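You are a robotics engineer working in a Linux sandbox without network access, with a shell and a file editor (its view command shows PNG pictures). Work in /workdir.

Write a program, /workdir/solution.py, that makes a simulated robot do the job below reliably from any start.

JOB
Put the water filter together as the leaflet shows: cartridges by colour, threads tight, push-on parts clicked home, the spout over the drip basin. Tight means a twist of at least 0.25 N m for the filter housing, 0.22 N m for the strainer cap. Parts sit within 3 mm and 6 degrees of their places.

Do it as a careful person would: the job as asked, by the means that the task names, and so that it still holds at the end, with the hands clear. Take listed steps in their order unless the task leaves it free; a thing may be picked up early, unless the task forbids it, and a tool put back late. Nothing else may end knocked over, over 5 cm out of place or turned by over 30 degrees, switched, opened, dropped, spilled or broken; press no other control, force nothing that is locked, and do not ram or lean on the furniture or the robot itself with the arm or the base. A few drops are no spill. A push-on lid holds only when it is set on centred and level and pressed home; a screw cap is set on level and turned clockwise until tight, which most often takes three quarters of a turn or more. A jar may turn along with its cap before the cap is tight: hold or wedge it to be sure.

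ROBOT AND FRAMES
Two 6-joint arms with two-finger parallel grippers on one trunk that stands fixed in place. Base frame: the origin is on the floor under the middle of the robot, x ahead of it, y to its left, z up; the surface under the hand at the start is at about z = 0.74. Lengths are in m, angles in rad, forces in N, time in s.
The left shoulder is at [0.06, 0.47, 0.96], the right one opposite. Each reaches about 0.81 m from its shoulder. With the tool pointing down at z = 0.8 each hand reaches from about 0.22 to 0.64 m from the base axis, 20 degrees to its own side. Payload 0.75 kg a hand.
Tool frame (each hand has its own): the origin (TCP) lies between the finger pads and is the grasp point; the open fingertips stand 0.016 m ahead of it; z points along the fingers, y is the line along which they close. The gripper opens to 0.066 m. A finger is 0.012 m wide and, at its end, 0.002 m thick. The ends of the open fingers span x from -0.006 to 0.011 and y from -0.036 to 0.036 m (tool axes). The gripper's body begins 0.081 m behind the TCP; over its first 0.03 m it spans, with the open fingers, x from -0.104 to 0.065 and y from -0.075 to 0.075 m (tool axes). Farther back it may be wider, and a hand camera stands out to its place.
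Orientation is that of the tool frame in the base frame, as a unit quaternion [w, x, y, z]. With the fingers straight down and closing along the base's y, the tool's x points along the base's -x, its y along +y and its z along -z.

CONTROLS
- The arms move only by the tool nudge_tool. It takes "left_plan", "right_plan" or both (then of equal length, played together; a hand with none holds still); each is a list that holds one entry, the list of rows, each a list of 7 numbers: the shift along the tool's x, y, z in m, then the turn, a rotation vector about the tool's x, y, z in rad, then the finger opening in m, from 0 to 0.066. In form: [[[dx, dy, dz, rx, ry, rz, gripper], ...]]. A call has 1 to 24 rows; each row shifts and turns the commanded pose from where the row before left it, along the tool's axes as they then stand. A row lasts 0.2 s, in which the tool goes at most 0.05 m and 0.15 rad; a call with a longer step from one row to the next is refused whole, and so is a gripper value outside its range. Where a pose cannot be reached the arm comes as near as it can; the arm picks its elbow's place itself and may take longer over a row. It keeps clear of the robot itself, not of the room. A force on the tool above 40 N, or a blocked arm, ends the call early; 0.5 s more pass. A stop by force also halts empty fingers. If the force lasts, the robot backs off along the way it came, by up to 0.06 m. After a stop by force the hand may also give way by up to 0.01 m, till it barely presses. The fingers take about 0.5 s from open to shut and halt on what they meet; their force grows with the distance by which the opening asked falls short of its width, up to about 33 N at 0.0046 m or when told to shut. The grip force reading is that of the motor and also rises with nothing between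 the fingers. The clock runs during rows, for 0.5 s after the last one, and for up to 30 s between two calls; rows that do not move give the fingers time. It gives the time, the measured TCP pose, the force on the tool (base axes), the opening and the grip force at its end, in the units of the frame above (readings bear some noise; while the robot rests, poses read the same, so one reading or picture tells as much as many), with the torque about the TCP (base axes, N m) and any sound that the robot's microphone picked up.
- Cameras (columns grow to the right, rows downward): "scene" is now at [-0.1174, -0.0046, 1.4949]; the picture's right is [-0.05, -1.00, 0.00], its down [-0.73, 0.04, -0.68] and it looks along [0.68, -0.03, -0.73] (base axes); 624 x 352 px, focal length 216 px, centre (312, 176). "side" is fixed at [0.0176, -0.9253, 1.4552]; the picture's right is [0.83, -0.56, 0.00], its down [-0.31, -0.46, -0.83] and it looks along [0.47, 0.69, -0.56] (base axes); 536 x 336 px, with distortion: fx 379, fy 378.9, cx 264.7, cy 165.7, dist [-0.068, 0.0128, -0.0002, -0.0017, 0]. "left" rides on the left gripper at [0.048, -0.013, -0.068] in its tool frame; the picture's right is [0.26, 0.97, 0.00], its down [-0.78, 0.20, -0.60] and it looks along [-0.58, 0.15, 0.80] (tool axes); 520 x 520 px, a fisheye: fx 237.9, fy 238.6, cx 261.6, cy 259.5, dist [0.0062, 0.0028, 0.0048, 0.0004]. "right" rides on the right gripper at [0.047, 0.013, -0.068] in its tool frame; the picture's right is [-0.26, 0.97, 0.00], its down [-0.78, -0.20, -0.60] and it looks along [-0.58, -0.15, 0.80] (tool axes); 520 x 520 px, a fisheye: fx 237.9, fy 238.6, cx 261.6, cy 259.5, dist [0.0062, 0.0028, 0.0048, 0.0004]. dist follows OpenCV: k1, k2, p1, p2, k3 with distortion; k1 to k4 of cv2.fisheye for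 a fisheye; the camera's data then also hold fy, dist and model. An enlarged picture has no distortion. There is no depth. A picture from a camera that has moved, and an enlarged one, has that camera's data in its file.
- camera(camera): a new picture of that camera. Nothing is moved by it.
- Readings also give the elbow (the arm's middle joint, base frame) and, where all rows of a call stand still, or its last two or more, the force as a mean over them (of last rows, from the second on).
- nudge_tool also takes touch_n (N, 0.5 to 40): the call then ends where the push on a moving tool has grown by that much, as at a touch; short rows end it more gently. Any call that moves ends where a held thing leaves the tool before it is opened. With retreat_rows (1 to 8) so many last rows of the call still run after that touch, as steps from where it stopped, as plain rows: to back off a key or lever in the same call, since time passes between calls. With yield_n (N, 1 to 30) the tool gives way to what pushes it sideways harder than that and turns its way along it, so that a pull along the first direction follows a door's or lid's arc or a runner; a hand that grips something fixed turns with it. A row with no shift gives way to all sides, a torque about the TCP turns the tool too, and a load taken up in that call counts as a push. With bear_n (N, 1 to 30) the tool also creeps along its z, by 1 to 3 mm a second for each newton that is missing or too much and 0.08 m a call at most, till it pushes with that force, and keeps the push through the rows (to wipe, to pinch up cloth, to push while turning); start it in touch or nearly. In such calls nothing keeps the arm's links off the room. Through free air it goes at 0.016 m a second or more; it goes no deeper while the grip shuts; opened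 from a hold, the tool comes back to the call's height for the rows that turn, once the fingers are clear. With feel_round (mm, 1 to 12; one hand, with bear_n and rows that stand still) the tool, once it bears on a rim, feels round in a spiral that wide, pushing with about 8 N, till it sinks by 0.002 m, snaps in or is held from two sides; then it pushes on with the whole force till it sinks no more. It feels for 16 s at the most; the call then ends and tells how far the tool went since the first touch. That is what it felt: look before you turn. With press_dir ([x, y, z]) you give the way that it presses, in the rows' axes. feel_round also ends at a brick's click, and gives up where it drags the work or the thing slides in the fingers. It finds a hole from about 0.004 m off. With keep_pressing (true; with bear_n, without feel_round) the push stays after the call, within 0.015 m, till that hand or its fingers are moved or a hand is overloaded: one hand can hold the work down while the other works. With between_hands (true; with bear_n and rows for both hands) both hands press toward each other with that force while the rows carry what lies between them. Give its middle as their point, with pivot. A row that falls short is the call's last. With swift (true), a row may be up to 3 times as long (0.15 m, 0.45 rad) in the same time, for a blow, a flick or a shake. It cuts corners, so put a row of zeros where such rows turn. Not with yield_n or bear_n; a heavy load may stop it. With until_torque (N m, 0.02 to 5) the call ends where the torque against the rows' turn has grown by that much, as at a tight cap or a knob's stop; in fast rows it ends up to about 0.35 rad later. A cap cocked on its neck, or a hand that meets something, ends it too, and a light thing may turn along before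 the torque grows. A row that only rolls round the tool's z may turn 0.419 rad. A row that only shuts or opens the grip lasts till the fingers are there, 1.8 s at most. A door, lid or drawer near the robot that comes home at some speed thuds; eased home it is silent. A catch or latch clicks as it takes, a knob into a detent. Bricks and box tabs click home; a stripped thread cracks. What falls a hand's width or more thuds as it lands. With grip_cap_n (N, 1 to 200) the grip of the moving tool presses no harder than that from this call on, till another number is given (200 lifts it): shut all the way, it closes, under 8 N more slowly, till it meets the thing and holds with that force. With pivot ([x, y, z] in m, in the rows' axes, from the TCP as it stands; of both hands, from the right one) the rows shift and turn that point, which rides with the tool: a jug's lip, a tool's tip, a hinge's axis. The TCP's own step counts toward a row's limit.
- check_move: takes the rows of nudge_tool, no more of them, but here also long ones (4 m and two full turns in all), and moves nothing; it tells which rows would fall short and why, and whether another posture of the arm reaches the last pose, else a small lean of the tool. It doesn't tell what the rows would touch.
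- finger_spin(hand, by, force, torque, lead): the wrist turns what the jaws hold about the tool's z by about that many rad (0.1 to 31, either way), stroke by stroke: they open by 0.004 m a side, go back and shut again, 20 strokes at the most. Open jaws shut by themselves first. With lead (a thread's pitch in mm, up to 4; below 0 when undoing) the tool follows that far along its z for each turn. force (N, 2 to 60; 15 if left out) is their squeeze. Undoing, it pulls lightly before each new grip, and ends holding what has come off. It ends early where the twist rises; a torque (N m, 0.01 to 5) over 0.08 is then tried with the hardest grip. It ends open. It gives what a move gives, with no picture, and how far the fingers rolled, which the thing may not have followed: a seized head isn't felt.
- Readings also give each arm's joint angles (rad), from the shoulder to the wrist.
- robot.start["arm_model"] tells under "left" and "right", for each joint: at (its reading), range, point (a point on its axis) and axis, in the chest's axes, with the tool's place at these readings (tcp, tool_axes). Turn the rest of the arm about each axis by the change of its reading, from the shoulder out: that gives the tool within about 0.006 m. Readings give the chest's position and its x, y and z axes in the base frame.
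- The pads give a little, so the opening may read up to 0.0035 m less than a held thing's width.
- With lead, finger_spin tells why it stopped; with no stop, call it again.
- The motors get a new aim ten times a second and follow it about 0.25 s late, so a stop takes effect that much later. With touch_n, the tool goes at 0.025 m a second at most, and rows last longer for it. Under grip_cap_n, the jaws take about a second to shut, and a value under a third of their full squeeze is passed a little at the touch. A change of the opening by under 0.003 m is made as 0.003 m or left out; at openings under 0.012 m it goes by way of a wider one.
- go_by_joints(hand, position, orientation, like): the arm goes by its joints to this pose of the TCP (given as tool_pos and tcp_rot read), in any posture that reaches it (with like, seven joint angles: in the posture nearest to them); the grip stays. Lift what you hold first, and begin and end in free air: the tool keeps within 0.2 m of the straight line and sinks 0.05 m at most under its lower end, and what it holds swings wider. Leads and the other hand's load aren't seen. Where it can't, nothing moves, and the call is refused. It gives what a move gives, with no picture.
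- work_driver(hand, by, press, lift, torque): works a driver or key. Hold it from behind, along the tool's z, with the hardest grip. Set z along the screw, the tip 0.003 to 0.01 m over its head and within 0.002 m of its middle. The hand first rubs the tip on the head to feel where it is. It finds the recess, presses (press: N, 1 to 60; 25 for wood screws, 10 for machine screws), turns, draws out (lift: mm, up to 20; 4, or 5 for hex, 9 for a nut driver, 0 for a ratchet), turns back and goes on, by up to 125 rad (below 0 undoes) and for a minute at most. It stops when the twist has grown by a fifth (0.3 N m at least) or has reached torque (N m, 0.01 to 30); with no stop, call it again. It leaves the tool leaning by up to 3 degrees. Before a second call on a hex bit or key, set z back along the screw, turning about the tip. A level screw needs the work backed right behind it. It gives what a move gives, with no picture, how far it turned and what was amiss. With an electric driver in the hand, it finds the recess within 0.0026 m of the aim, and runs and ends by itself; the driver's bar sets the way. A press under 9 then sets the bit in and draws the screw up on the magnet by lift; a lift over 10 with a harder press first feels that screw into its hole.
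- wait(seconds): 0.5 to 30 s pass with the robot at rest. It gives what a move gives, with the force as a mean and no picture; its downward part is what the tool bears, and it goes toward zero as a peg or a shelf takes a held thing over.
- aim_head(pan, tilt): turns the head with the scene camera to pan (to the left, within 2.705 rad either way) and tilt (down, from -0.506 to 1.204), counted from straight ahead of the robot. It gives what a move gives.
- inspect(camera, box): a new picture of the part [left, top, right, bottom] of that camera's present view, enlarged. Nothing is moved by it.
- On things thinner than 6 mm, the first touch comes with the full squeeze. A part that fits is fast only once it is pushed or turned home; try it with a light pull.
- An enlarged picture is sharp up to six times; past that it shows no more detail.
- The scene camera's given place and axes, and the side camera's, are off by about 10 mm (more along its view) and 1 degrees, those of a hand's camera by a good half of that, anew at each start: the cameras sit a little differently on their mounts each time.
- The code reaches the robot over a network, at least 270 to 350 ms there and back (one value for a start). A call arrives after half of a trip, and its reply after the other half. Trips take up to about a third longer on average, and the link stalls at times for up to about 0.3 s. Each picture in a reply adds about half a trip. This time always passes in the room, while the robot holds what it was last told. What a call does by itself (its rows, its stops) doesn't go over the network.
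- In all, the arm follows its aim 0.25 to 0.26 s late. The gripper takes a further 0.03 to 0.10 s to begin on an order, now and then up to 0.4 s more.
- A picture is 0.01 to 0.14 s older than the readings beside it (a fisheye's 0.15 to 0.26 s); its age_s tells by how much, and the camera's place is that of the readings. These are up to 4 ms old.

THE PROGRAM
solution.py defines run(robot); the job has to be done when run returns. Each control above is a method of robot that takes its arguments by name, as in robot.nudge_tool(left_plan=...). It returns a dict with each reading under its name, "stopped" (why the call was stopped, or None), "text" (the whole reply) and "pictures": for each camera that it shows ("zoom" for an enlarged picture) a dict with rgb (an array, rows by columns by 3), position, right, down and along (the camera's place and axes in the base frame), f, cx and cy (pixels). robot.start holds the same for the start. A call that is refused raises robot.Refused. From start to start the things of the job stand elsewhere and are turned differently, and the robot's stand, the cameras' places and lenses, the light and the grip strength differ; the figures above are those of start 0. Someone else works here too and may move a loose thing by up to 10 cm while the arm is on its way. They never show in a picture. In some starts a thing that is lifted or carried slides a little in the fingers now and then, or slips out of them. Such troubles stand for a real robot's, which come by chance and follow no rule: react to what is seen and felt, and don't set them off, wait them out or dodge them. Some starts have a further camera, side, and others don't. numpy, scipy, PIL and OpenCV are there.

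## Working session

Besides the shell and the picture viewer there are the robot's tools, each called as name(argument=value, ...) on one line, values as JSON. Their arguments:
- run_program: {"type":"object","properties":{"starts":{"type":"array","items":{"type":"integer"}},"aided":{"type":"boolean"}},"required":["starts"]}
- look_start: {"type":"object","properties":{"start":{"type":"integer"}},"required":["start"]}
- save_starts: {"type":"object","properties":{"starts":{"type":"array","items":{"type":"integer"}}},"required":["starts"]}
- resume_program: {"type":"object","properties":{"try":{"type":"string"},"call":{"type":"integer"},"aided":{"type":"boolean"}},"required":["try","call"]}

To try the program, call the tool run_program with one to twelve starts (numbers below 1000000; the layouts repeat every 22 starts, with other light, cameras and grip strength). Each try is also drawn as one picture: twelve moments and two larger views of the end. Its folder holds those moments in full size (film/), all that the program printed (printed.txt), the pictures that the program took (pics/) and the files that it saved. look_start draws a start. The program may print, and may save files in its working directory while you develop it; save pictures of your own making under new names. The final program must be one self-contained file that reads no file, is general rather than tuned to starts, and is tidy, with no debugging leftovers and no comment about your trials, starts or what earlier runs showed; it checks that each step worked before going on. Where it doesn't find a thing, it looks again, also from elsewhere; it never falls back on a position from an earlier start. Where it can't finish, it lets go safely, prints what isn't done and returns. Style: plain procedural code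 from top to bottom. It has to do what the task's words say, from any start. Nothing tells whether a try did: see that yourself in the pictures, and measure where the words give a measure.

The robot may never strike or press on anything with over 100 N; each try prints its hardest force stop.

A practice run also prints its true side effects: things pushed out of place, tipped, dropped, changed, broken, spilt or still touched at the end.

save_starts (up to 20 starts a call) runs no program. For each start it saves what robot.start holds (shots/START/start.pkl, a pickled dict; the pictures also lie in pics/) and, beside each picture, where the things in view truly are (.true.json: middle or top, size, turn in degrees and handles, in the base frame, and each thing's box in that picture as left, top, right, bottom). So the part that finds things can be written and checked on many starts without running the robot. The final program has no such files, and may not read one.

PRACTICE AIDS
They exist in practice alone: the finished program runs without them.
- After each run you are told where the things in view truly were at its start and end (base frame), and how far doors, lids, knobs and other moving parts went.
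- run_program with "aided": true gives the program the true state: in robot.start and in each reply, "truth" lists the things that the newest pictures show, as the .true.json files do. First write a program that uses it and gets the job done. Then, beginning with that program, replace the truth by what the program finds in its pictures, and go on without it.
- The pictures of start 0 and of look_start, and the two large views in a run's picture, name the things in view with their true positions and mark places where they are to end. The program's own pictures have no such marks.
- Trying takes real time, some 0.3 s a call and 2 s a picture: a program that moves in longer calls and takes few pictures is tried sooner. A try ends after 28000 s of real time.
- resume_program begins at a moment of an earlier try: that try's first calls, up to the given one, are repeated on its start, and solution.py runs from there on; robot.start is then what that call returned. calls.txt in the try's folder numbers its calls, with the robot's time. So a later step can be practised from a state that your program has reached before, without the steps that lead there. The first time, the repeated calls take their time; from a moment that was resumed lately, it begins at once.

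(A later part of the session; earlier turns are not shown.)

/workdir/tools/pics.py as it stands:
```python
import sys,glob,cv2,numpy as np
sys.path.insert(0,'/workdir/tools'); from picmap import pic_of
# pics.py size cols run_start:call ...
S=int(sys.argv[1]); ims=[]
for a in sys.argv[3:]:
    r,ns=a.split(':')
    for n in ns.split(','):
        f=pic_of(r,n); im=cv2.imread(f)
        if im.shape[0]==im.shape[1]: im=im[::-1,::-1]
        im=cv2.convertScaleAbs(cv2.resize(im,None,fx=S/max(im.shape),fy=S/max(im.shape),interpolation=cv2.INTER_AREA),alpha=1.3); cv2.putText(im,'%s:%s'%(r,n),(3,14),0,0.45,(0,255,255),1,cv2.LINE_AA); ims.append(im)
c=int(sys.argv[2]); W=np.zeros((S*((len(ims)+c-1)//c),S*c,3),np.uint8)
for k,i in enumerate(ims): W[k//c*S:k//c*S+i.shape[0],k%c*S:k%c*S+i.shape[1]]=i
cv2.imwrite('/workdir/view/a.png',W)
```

View /workdir/view/a.png

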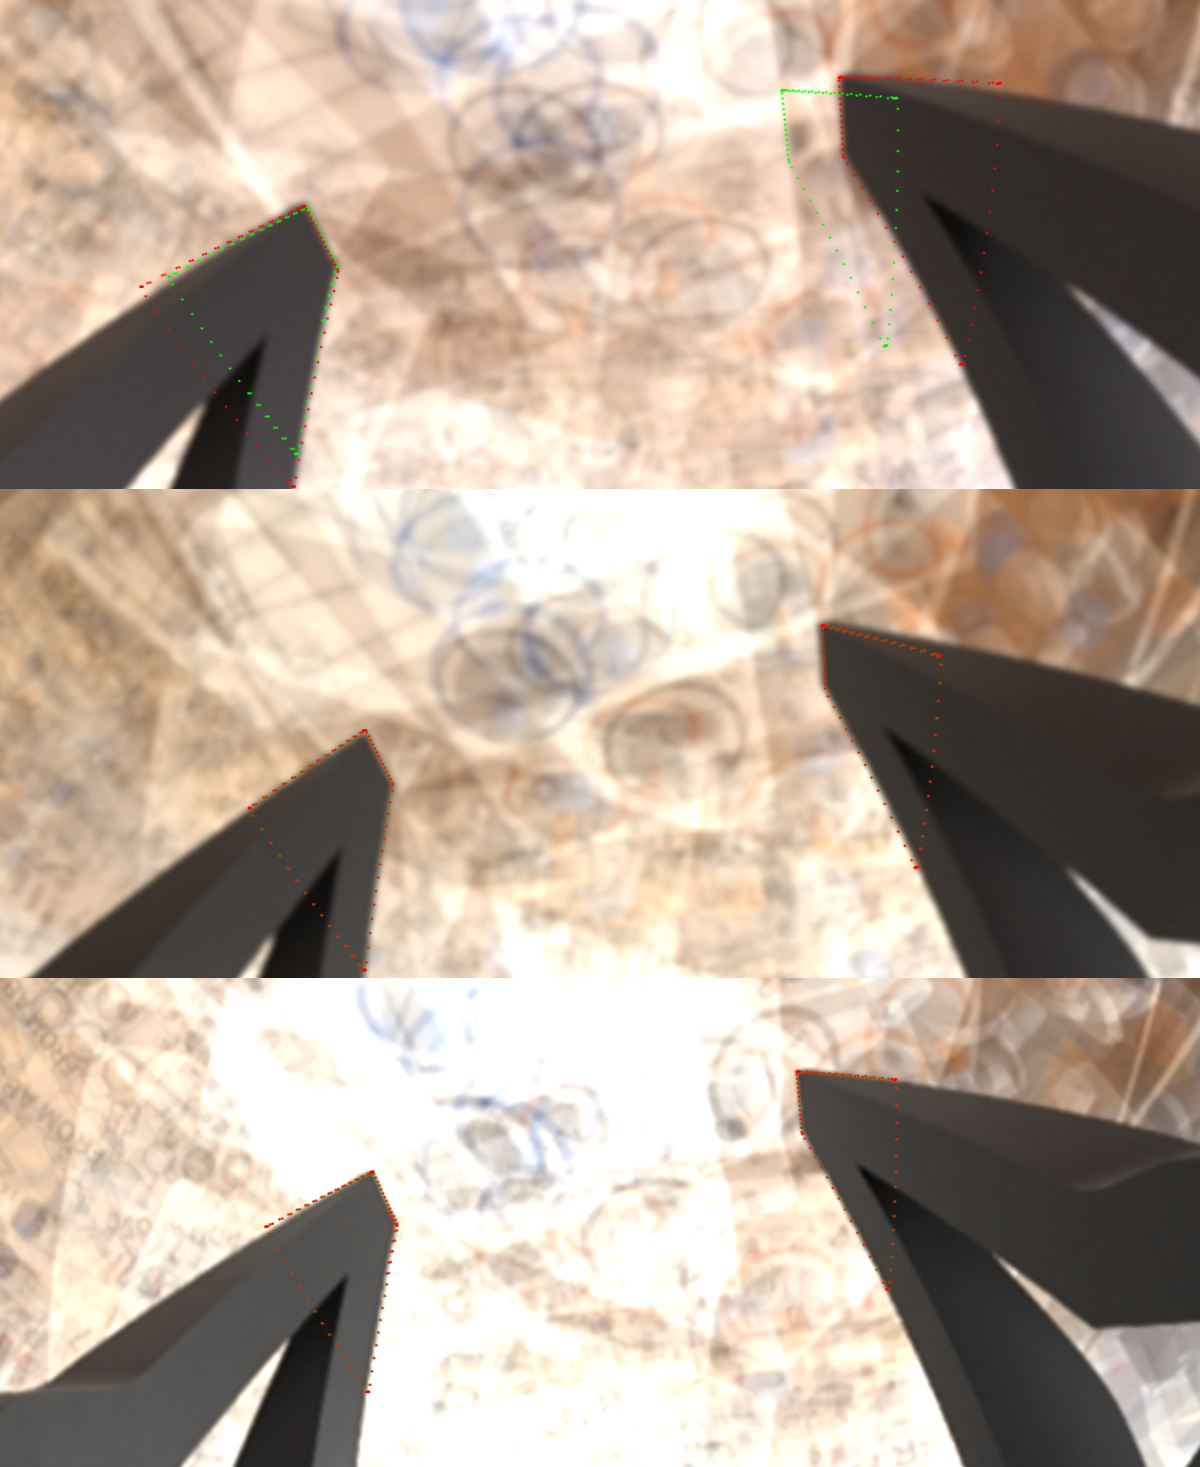

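```bash
cd /workdir && python3 - <<'E'
L=[l.split() for l in open('runs/040_start244/calls.txt')]
# compact listing from call 780
out=[];prev=None
for l in L[700:]:
    k=l[-1]
    if k in('camera','inspect'): out.append('%s:%s'%(l[0],k[0]))
    elif k!='nudge_tool': out.append('[%s %s %ss]'%(l[0],k,l[1]))
print(' '.join(out))
E
sed -n '/^def turn_left/,/^def swivel/p' src/j_mounting.py; grep -n "^def seated" -A48 src/j_mounting.py;  grep -n "^def see_turn" -A30 src/*.py
```

```text
[703 go_by_joints 1549.0s] 707:c 708:i 710:c 711:i 719:c 720:i 722:c 723:i 730:c 731:i 733:c [742 go_by_joints 1621.1s] 745:c 746:i 748:c 749:i 760:c 761:i 763:c 764:i 771:c [784 go_by_joints 1714.8s] 786:c 787:i 796:c [809 go_by_joints 1770.2s] 812:c 813:i 820:c 821:i 823:c 824:i 833:c 834:i 836:c 844:c 845:i 847:c 857:c 858:i 860:c 868:c 869:i 871:c 880:c 881:i 883:c 891:c 892:i 894:c 903:c 904:i 906:c 917:c 918:i 920:c 931:c 932:i 934:c 945:c 946:i 948:c 958:c 959:i 961:c 962:i 964:c 973:c 974:i 976:c 986:c 987:i 989:c 997:c 998:i 1000:c 1008:c 1009:i 1011:c 1019:c 1020:i 1022:c 1031:c 1032:i 1034:c 1045:c 1046:i 1048:c 1056:c 1057:i 1059:c 1070:c 1071:i 1073:c 1081:c 1082:i 1084:c 1085:i 1087:c 1096:c 1097:i 1099:c 1107:c 1108:i 1110:c 1118:c 1119:i 1121:c 1129:c 1130:i 1132:c 1143:c 1144:i 1146:c 1155:c 1156:i 1158:c 1166:c 1167:i 1169:c 1177:c 1178:i 1180:c 1191:c 1192:i 1194:c 1204:c 1205:i 1207:c 1208:i 1210:c 1221:c 1222:i 1224:c 1232:c 1233:i 1235:c 1243:c 1244:i 1246:c 1254:c 1255:i 1257:c 1267:c 1268:i 1270:c 1279:c 1280:i 1282:c 1290:c 1291:i 1293:c 1304:c 1305:i 1307:c 1318:c 1319:i 1321:c 1332:c 1333:i 1335:c 1336:i 1338:c 1347:c 1348:i 1350:c 1359:c 1360:i 1362:c 1371:c 1372:i 1374:c 1383:c 1384:i 1386:c 1396:c 1397:i 1399:c 1407:c 1408:i 1410:c 1419:c 1420:i 1422:c 1432:c 1433:i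 1435:c 1443:c 1444:i 1446:c 1454:c 1455:i [1457 go_by_joints 2772.9s]
def turn_left(part):
    """How far a seated part still has to turn about its axis; for the spout, the way round that keeps it off the housings."""
    clockwise = 90 * DEG * (part["kind"] == "spout")
    return wrap(heading(seat_of(part)[:3, 0]) - heading(part["T"][:3, 0]) + clockwise) - clockwise


def swivel(robot, part):
129:def seated(robot, hand, part):
130-    """Looks whether a part that was let go rests on its seat, however it is turned about its axis, and notes where it is."""
131-    kind, released = part["kind"], inv(ROOM["base"]) @ part["T"]
132-    part.update(T=ROOM["base"] @ pose(part["seat"][:3, 3], levelled(released)[:3, :3]), on=True)
133-    views = [look(robot, hand), look_at(robot, hand, kind, part["T"])]
134-    views = as_if_exact(views, see_base(hand, views))
135-    others, released = hidden_by(hand, views[0], part), ROOM["base"] @ released
136-    lean = 0.03 if part["sink"] > 0.01 and kind != "ring" else 0.003
137-    home, share = fit_part(views, kind, part["T"], others, [0.0007, 0.0007, 0.001, lean, lean, 0.1], 12)
138-    loose, other = max([fit_part(views, kind, T, others, [0.004, 0.004, 0.004, 0.12, 0.12, 0.1], 32) for T in (part["T"], released)],
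139-                       key=lambda result: result[1])
140-    off = apply(loose, foot_of(kind)) - apply(part["T"], foot_of(kind))
141-    astray = (np.hypot(*off[:2]) > 0.003 or off[2] > np.clip(0.4 * part["sink"], 0.0018, 0.003)
142-              or np.arccos(loose[2, 2]) > 3 * DEG + 2 * lean)
143-    shown = share > 0.33 and colour_match(classify(balanced(views[0])), moved(home, SHAPES[kind]), others)[1] > 0.08
144-    if clicked(part) or shown and not (astray and other > 1.15 * share + 0.02):
145-        part.update(T=home, level=True)
146-        if kind == "elbow":
147-            see_turn(hand, views, part, 36 * DEG)
148-        return True
149-    part.update(T=loose if other > 0.4 else None, last=loose, level=False, on=False)
150-    return False
151-
152-
153-# ---------------------------------------------------------------- turning and pressing parts home
154-
155-STROKE_STEP, SWIVEL_SQUEEZE = 8 * DEG, 12
156-
157-
158-def widest_swing(part, angle):
159-    """The hand, the grip's width and the tool's poses in the base's frame for the longest swing, of up to angle, about a part's axis."""
160-    tools, widths, uses = grips(part["kind"])
161-    solids, best = surroundings(part), (0, None)
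162-    round_part = len(spins(part["kind"])) > 4
163-    steps = int(abs(angle) / STROKE_STEP - 0.01) + 1
164-    turns = np.arange(steps + 1 + 45 * round_part) * angle / steps
165-    for hand, width in itertools.product(SIDE, np.unique(widths[uses == TURNING])):
166-        swings = levelled(part["T"]) @ pose(R=rot_z(turns)) @ tools[(uses == TURNING) & (widths == width)][:, None]
167-        cost = tool_costs(hand, swings.reshape(-1, 4, 4), WIDE_OPEN if round_part else width, solids, 0.01).reshape(swings.shape[:2])
168-        fine = (np.maximum(cost[:, 1:], cost[:, :-1]) < 8) & (abs(np.diff(angles_for(hand, swings), axis=1)).max(2) < 0.45)
169-        for first in range(len(turns) - steps):
170-            lengths = np.cumprod(fine[:, first:first + steps], 1).sum(1)
171-            for k in np.flatnonzero(lengths):
172-                worth = lengths[k] / (1 + 0.1 * cost[k, first:first + lengths[k] + 1].mean())
173-                if worth > best[0]:
174-                    best = (worth, (hand, width, inv(ROOM["base"]) @ swings[k, first:first + lengths[k] + 1]))
175-    return best[1]
176-
177-
src/j_mounting.py:119:def see_turn(hand, views, part, within):
src/j_mounting.py-120-    """Notes which way a seated elbow or spout points, trying all ways within an angle, since it can spin in the fingers."""
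src/j_mounting.py-121-    noted, others = pose(seat_of(part)[:3, 3], levelled(part["T"])[:3, :3]), hidden_by(hand, views[0], part)
src/j_mounting.py-122-    fits = [(fit(views, moved(T, SHAPES[part["kind"]]), others, T[:3, 3], np.diag([0.0007, 0.0007, 0.001, 0.04, 0.04, 0.1]), 24), T)
src/j_mounting.py-123-            for T in noted @ pose(R=rot_z(np.arange(-within, within, 6 * DEG)))]
src/j_mounting.py-124-    (motion, share, _, _), T = max(fits, key=lambda result: (result[0][1] - 0.3) * result[0][2] ** 0.5)
src/j_mounting.py-125-    if share > 0.42:
src/j_mounting.py-126-        part["T"] = motion @ T
src/j_mounting.py-127-
src/j_mounting.py-128-
src/j_mounting.py-129-def seated(robot, hand, part):
src/j_mounting.py-130-    """Looks whether a part that was let go rests on its seat, however it is turned about its axis, and notes where it is."""
src/j_mounting.py-131-    kind, released = part["kind"], inv(ROOM["base"]) @ part["T"]
src/j_mounting.py-132-    part.update(T=ROOM["base"] @ pose(part["seat"][:3, 3], levelled(released)[:3, :3]), on=True)
src/j_mounting.py-133-    views = [look(robot, hand), look_at(robot, hand, kind, part["T"])]
src/j_mounting.py-134-    views = as_if_exact(views, see_base(hand, views))
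src/j_mounting.py-135-    others, released = hidden_by(hand, views[0], part), ROOM["base"] @ released
src/j_mounting.py-136-    lean = 0.03 if part["sink"] > 0.01 and kind != "ring" else 0.003
src/j_mounting.py-137-    home, share = fit_part(views, kind, part["T"], others, [0.0007, 0.0007, 0.001, lean, lean, 0.1], 12)
src/j_mounting.py-138-    loose, other = max([fit_part(views, kind, T, others, [0.004, 0.004, 0.004, 0.12, 0.12, 0.1], 32) for T in (part["T"], released)],
src/j_mounting.py-139-                       key=lambda result: result[1])
src/j_mounting.py-140-    off = apply(loose, foot_of(kind)) - apply(part["T"], foot_of(kind))
src/j_mounting.py-141-    astray = (np.hypot(*off[:2]) > 0.003 or off[2] > np.clip(0.4 * part["sink"], 0.0018, 0.003)
src/j_mounting.py-142-              or np.arccos(loose[2, 2]) > 3 * DEG + 2 * lean)
src/j_mounting.py-143-    shown = share > 0.33 and colour_match(classify(balanced(views[0])), moved(home, SHAPES[kind]), others)[1] > 0.08
src/j_mounting.py-144-    if clicked(part) or shown and not (astray and other > 1.15 * share + 0.02):
src/j_mounting.py-145-        part.update(T=home, level=True)
src/j_mounting.py-146-        if kind == "elbow":
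src/j_mounting.py-147-            see_turn(hand, views, part, 36 * DEG)
src/j_mounting.py-148-        return True
src/j_mounting.py-149-    part.update(T=loose if other > 0.4 else None, last=loose, level=False, on=False)
```

View /workdir/runs/040_start244/film.png

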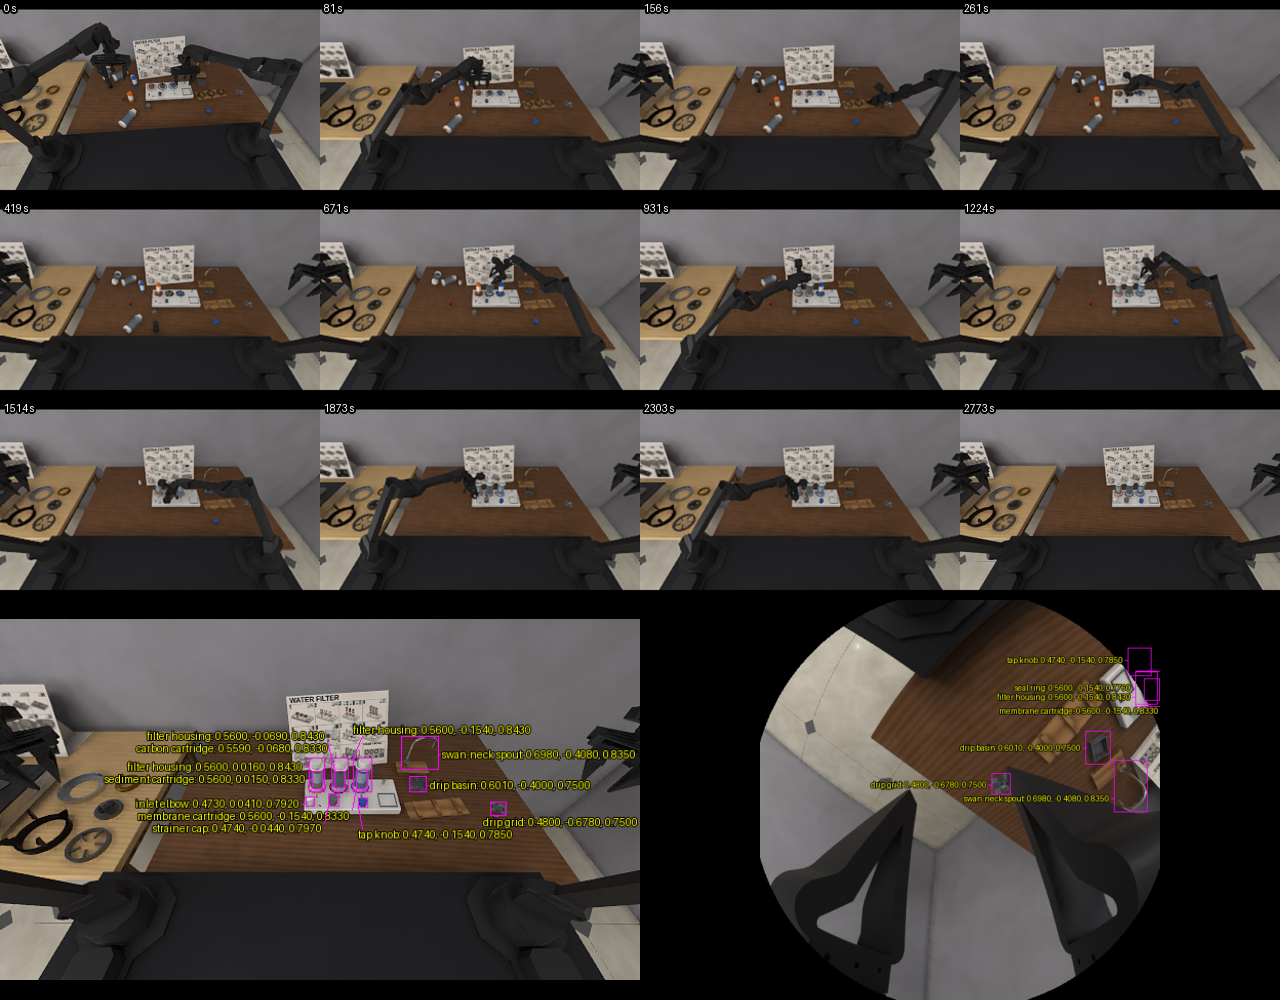

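```bash
cd /workdir && python3 tools/pics.py 390 4 040_244:833,834,836,844,845,847,857,858,860,868,869,871,881,892,904,918
```

```text
(no output)
```

View /workdir/view/a.png

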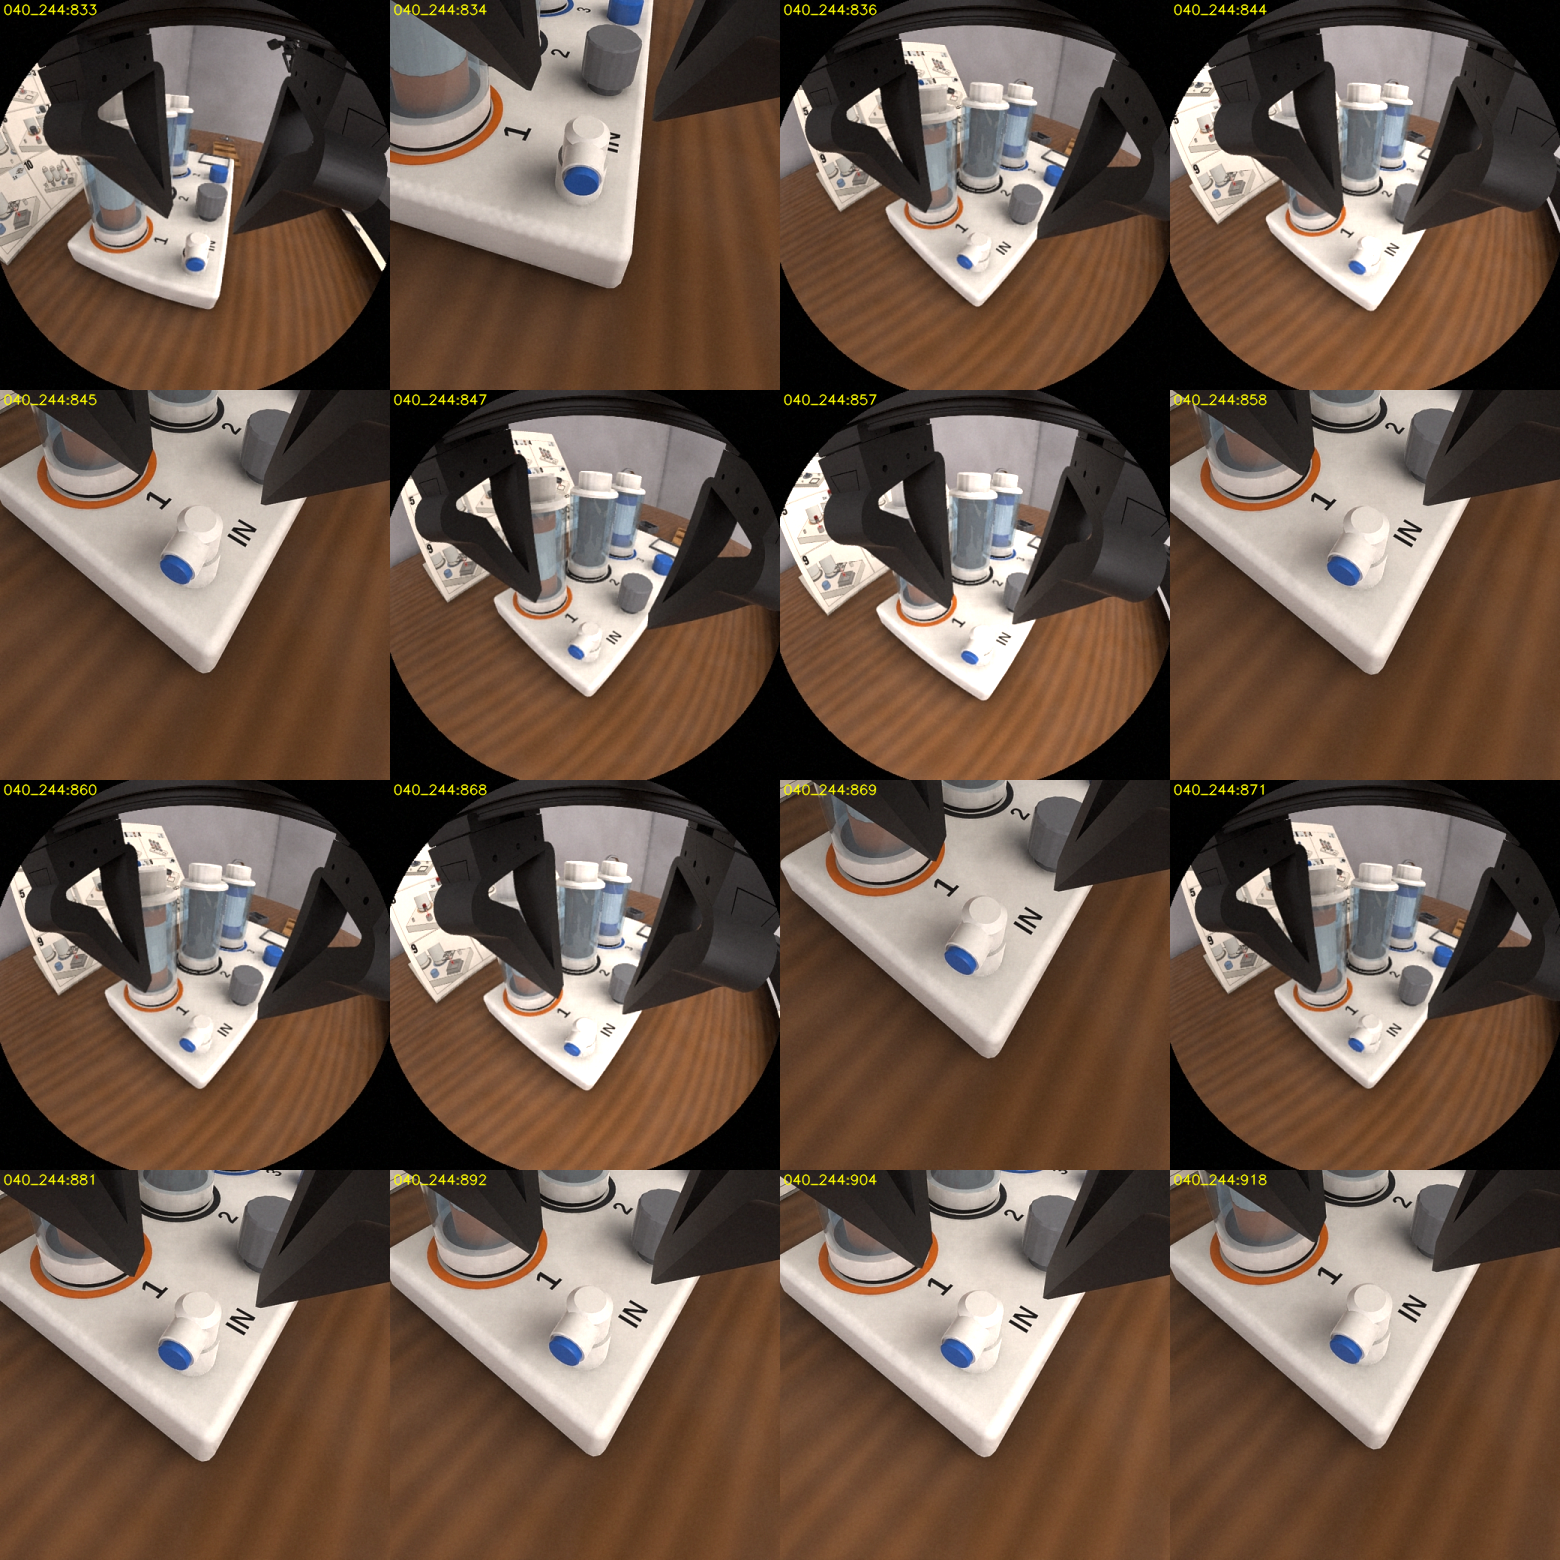

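```bash
cd /workdir; sed -n 107,160p src/c_things.py; grep -n "elbow" src/c_things.py src/g_plan.py | head -20; sed -n 175,240p src/e_arm.py; cat exp/devlog.py | head -80; cat tools/mkresume.sh; cat exp/resume.py
```

```text
def grip_lines(kind):
    """Where a part can be gripped: middle, closing direction, width, how far along the fingers, and what that grip is good for."""
    x, y, z = np.eye(3)
    if kind == "ring":
        return [(0 * z, y, 0.058, 0.0135, MOUNTING)] + [(side * 0.0267 * y, y, 0.004, 0.0135, MOVING) for side in (1, -1)]
    if kind == "housing":
        return ([(0.0565 * z, y, 0.038, 0.008, MOUNTING), (0.0595 * z, y, 0.038, 0.011, TURNING)]
                + [(h * z, y, 0.055, 0.003, MOVING) for h in (0.022, 0, -0.035)])
    if kind == "gauze":
        return [(0.011 * z, y, 0.016, 0.0115, MOUNTING)]
    if kind == "cap":
        return [(0.004 * z, y, 0.035, 0.007, MOUNTING), (0.004 * z, y, 0.035, 0.007, TURNING)]
    if kind == "knob":
        return [(0.003 * z, y, 0.032, 0.009, MOUNTING)]
    if kind == "basin":
        return [(0.003 * z, y, 0.058, 0.011, MOUNTING)]
    if kind == "grid":
        return [(0.004 * z, rot_z(a * DEG) @ y, 0.012, 0.011, MOUNTING) for a in range(0, 90, 15)]
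    if kind == "elbow":
        return ([(0.008 * z, y, 0.019, 0.011, MOUNTING), (0.009 * z + 0.0055 * x, x, 0.030, 0.011, MOVING),
                 (0 * z, z, 0.035, 0.011, MOVING), (0.009 * z + 0.0055 * x, x, 0.030, 0.009, TURNING)]
                + [(0.009 * z, rot_z(a * DEG) @ y, 0.019, 0.009, TURNING) for a in (-20, 0, 20)])
    if kind == "spout":
        return ([(0.054 * z, rot_z(a * DEG) @ y, 0.01, 0.005, MOUNTING) for a in range(0, 180, 10)]
                + [(0.05 * x + 0.155 * z, rot_x(a * DEG) @ y, 0.01, 0.004, TURNING) for a in range(-30, 31, 15)]
                + [(0.1 * z, x, 0.01, 0.008, MOVING), (0.05 * x + 0.156 * z, z, 0.01, 0.008, MOVING)])
    return [(0.031 * z, y, 0.036, 0.003, MOUNTING), (0.01 * z, y, 0.035, 0.003, MOUNTING), (-0.025 * z, y, 0.036, 0.006, MOVING),
            (0.036 * z, y, 0.036, 0.011, MOVING)]


def spins(kind):
    """The turns about its own axis that leave a part looking the same."""
    return np.arange(0, 360, dict(basin=90, grid=90, elbow=360, spout=360, board=180, block=180).get(kind, 10)) * DEG


def spun_like(kind, T, like):
    """Of the poses in which a thing looks the same as at T, the one that is turned most like another."""
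    return min(T @ pose(R=rot_z(spins(kind))), key=lambda spun: np.linalg.norm(difference(spun, like)[3:]))


@functools.cache
def surface_points(kind):
    """Points spread over a part's surface."""
    points = outline(SHAPES[kind], np.array([1.0, 0.3, 0.2]))[0]
    return points[np.unique(np.rint(points / 0.011), axis=0, return_index=True)[1]]


def on_table(kind, R):
    """The pose of a part that rests on the table, turned by R, over the origin."""
    return pose((TABLE_TOP - apply(pose(R=R), outline(SHAPES[kind], UP)[0])[:, 2].min()) * UP, R)


@functools.cache
def ways_to_rest(kind, lying):
src/c_things.py:34:    elbow=[cyl(0.011, -0.018, 0, "white", hole=0.005), *capped(0.0095, 0, 0.018, 0.002, "white"),
src/c_things.py:67:            ("elbow", INLET, 0.019, 90, 0.015), ("basin", FRAME, 0.01, 0, 0.004), ("grid", FRAME, 0.0215, 0, 0.009),
src/c_things.py:69:CLICKED = ("knob", "elbow", "spout")
src/c_things.py:125:    if kind == "elbow":
src/c_things.py:139:    return np.arange(0, 360, dict(basin=90, grid=90, elbow=360, spout=360, board=180, block=180).get(kind, 10)) * DEG
src/c_things.py:166:    elif kind in ("elbow", "spout"):
src/c_things.py:167:        tilts = [rot_x(side * (96 if kind == "elbow" else 93) * DEG) for side in (1, -1)]
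src/g_plan.py:20:    _, _, elbow, forearm, wrist, roll = np.moveaxis(angles, -1, 0)
src/g_plan.py:22:    cost = (np.maximum(1 - elbow, 0) / 0.35) ** 2 + (np.maximum(0.55 - wrist, 0) / 0.22) ** 2 + (forearm / 1.8) ** 2 + (roll / 2.8) ** 4
src/g_plan.py:156:    """The poses in which a part may be put on, each with its cost: spout and elbow can be swivelled once they are on."""
src/g_plan.py:157:    yaws = dict(spout=(30, 60, 90, 120), elbow=(0, -45, 45, 90)).get(part["kind"], (0,))
src/g_plan.py:225:        useful = np.isfinite(here).any(0) | (uses == MOUNTING) | (uses == MOVING) & (kind == "elbow")
        going = abs(angles - turning_point) > 0.002
        arm["way"] = np.where(going, np.sign(angles - turning_point), arm["way"])
        turning_point = np.where(going, angles, turning_point)
        aims.append(angles - lag(hand, angles, arm["way"]) - arm["bias"])
    reply = send(robot, hand, aims + aims[-1:] * rest, **options)
    if free and not reply["stopped"] and abs(arm["angles"] - path[-1]).max() < 0.04:
        arm["bias"] = np.clip(arm["bias"] + 0.6 * (arm["angles"] - path[-1]), -0.03, 0.03)
    return reply


def settle_aim(robot, hand, angles):
    """Goes to these angles by the joints, after which the commanded pose is known exactly."""
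    T = chain(hand, angles)[0]
    told = np.insert(angles, 2, 0) * [SIDE[hand], 1, 1, 1, SIDE[hand], 1, SIDE[hand]]
    try:
        note_readings(robot.go_by_joints(hand=hand, position=T[:3, 3].tolist(), like=told.tolist(),
                                         orientation=np.roll(Rotation.from_matrix(T[:3, :3]).as_quat(), 1).tolist()))
        ARMS[hand].update(aim=angles, way=np.zeros(6), bias=np.zeros(6))
    except robot.Refused:
        ARMS[hand].update(aim=ARMS[hand]["angles"], way=np.zeros(6), bias=-lag(hand, ARMS[hand]["angles"], 0))


def ease(robot, hand):
    """Takes the push off whatever the hand bears on, so that it doesn't spring when it comes free."""
    arm = ARMS[hand]
    send(robot, hand, [arm["angles"] - lag(hand, arm["angles"], 0.5 * arm["way"]) - arm["bias"]] * 2)


def glide(robot, hand, shift):
    """Shifts the commanded pose without turning it, which the arm follows most exactly."""
    rows = int(np.linalg.norm(shift) / 0.003) + 1
    shares = np.minimum(np.arange(1, rows + 2) / rows, 1)[:, None]
    aims = solve_chain(hand, shifted(chain(hand, ARMS[hand]["aim"])[0], shares * shift))
    if not np.isnan(aims).any():
        send(robot, hand, aims)


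def creep(robot, hand, step, rows=1):
    """Moves the joints by a small step from where they are, taking up the play of those that turn round."""
    arm = ARMS[hand]
    way = np.where(step != 0, np.sign(step), arm["way"])
    start = arm["aim"] + 0.9 * (lag(hand, arm["angles"], arm["way"]) - lag(hand, arm["angles"], way))
    arm["way"] = way
    return send(robot, hand, [start + step * min(k / rows, 1) for k in range(1, rows + 2)])


def correct(robot, hand, goal, point, within):
    """One step that brings a point riding with the tool towards its goal, sparing joints that would move too little.

    within is what counts as near enough sideways, in height and in tilt. Returns False if it is near enough already.
    """
    arm = ARMS[hand]
    scale = 1 / np.repeat(within, [2, 1, 3])
    now = tool(hand) @ pose(point)
    error = difference(goal @ pose(point), now)
    rows = int(np.linalg.norm(error[:3]) / 0.003) + 1
    error = error * scale
    if max(np.hypot(*error[:2]), abs(error[2]), np.linalg.norm(error[3:])) < 1:
        return False
    J = jacobian(hand, arm["angles"], now[:3, 3]) * scale[:, None]
    options = []
    for moving in itertools.product((False, True), repeat=6):
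        step = np.linalg.solve((J * moving).T @ (J * moving) + np.eye(6) / (0.02 * rows) ** 2, (J * moving).T @ error)
        doubt = np.where(step * arm["way"] > 0, 0.0003, 0.15 * PLAY + 0.0003) * moving
        options.append((np.sum((error - J @ step) ** 2) + np.sum((J * doubt) ** 2), step))
    creep(robot, hand, min(options, key=lambda option: option[0])[1], rows)
# ---- development only: logging
import pickle, time, os, traceback
np.set_printoptions(precision=4, suppress=True, linewidth=220)
CALLS, DEV = [], {}
LOG = open('log.txt', 'w', buffering=1)
FITLOG = open('fitlog.txt', 'w', buffering=1)
FITFILE = open('fits.pkl', 'wb')
def say(*a): print(*a, file=LOG)
class Logged:
    def __init__(self, robot):
        self.robot, self.start, self.Refused, self.n, self.clock = robot, robot.start, robot.Refused, 0, 0
        self.truth = robot.start.get('truth')
    def __getattr__(self, name):
        f = getattr(self.robot, name)
        def call(**kw):
            try: r = f(**kw)
            except self.Refused as e:
                say('   [%d]' % self.n, name, 'REFUSED', str(e)[:200]); raise
            self.n += 1
            if r.get('truth') is not None: self.truth = r['truth']
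            if 'clock' in r: self.clock = r['clock']
            for c, p in (r.get('pictures') or {}).items(): p['tag'] = '%03d_%s' % (self.n, c)
            CALLS.append(dict(n=self.n, name=name, kw=kw, reply={k: v for k, v in r.items() if k != 'pictures'}, aim={h: ARMS[h].get('aim') for h in ARMS}, way={h: ARMS[h]['way'].copy() for h in ARMS}))
            stop = str(r.get('stopped') or '')
            if (stop and 'torque grew' not in stop) or r.get('heard') or 'out of reach' in r.get('text', ''):
                say('   [%d]' % self.n, name, 'stopped=%s' % stop[:90] if stop else '', 'heard=%s' % r.get('heard') if r.get('heard') else '', 'OUT OF REACH' if 'out of reach' in r.get('text', '') else '')
            return r
        return call
def dump(name='calls.pkl', what=None):
    pickle.dump(CALLS if what is None else what, open(name, 'wb'))
_make_view = make_view
def make_view(picture): return dict(_make_view(picture), tag=picture.get('tag'))
_fit = fit
def fit(views, solids, others, centre, freedom, reach=12, rounds=3):
    r = _fit(views, solids, others, centre, freedom, reach, rounds)
    DEV['lastfit'] = r
    if 'tool' in views[0] and DEV.get('fits'):
        k = DEV['k'] = DEV.get('k', -1) + 1
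        import sys
        pickle.dump(dict(n=DEV['robot'].n, views=[{a: b for a, b in v.items() if a not in ('image', 'fits', 'usable')} for v in views], solids=solids, others=others, centre=centre, freedom=freedom, reach=reach, result=r), FITFILE); FITFILE.flush()
        print('fit %d call %d %s/%s: %d solids share %.2f n %.0f' % (k, DEV['robot'].n, sys._getframe(2).f_code.co_name, sys._getframe(1).f_code.co_name, len(solids), r[1], r[2]), 'move', mm(apply(r[0], centre) - centre), np.round(turn_vector(r[0][:3, :3]) / DEG, 1), file=FITLOG)
    return r
def mm(v): return np.round(np.asarray(v) * 1e3, 1)
def checkpoint(robot):
    slim = lambda lens: {k: v for k, v in lens.items() if k not in ('fits', 'image')}
    dump('ck_%d.pkl' % robot.n, ({h: dict(a, lens=slim(a['lens'])) for h, a in ARMS.items()}, dict(ROOM, scene_lens=slim(ROOM['scene_lens'])), robot.n, HEARD)); dump()
def restore(robot, path):
    arms, room, robot.n, heard = pickle.load(open(path, 'rb')); ARMS.update(arms); ROOM.update(room); HEARD.update(heard)
NAMES={'seal ring':'ring','sediment cartridge':'sediment','carbon cartridge':'carbon','membrane cartridge':'membrane','gauze strainer':'gauze','drip basin':'basin','drip grid':'grid','filter housing':'housing','strainer cap':'cap','inlet elbow':'elbow','tap knob':'knob','swan-neck spout':'spout'}
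#!/bin/bash
# mkresume.sh RUN_START CK FIRST LAST [extra python]
cat > /workdir/exp/resume.py <<F
def _run(robot):
    restore(robot, '/workdir/runs/${1/_/_start}/ck_$2.pkl'); note_readings(robot.start); DEV['fits'] = True
    $5
    steps = list(ORDER[$3:$4]); work_through(robot, steps); finish_up(robot); say('left', [s[0] for s in steps])
F
cd /workdir; python3 tools/build.py exp/devlog.py exp/trace.py exp/resume.py
def _run(robot):
    restore(robot, '/workdir/runs/036_start222/ck_51.pkl'); note_readings(robot.start); DEV['fits'] = True
    ring = min(loose_parts('ring'), key=lambda p: p['T'][1, 3]); ring.update(T=None, last=shifted(on_table('ring', np.eye(3)), np.array([0.49, -0.04, 0])), level=False); set_task(ring, ORDER[0]); robot.n = 115; say('well', mount_part(robot, ring)); return finish_up(robot)
    steps = list(ORDER[0:3]); work_through(robot, steps); finish_up(robot); say('left', [s[0] for s in steps])
```

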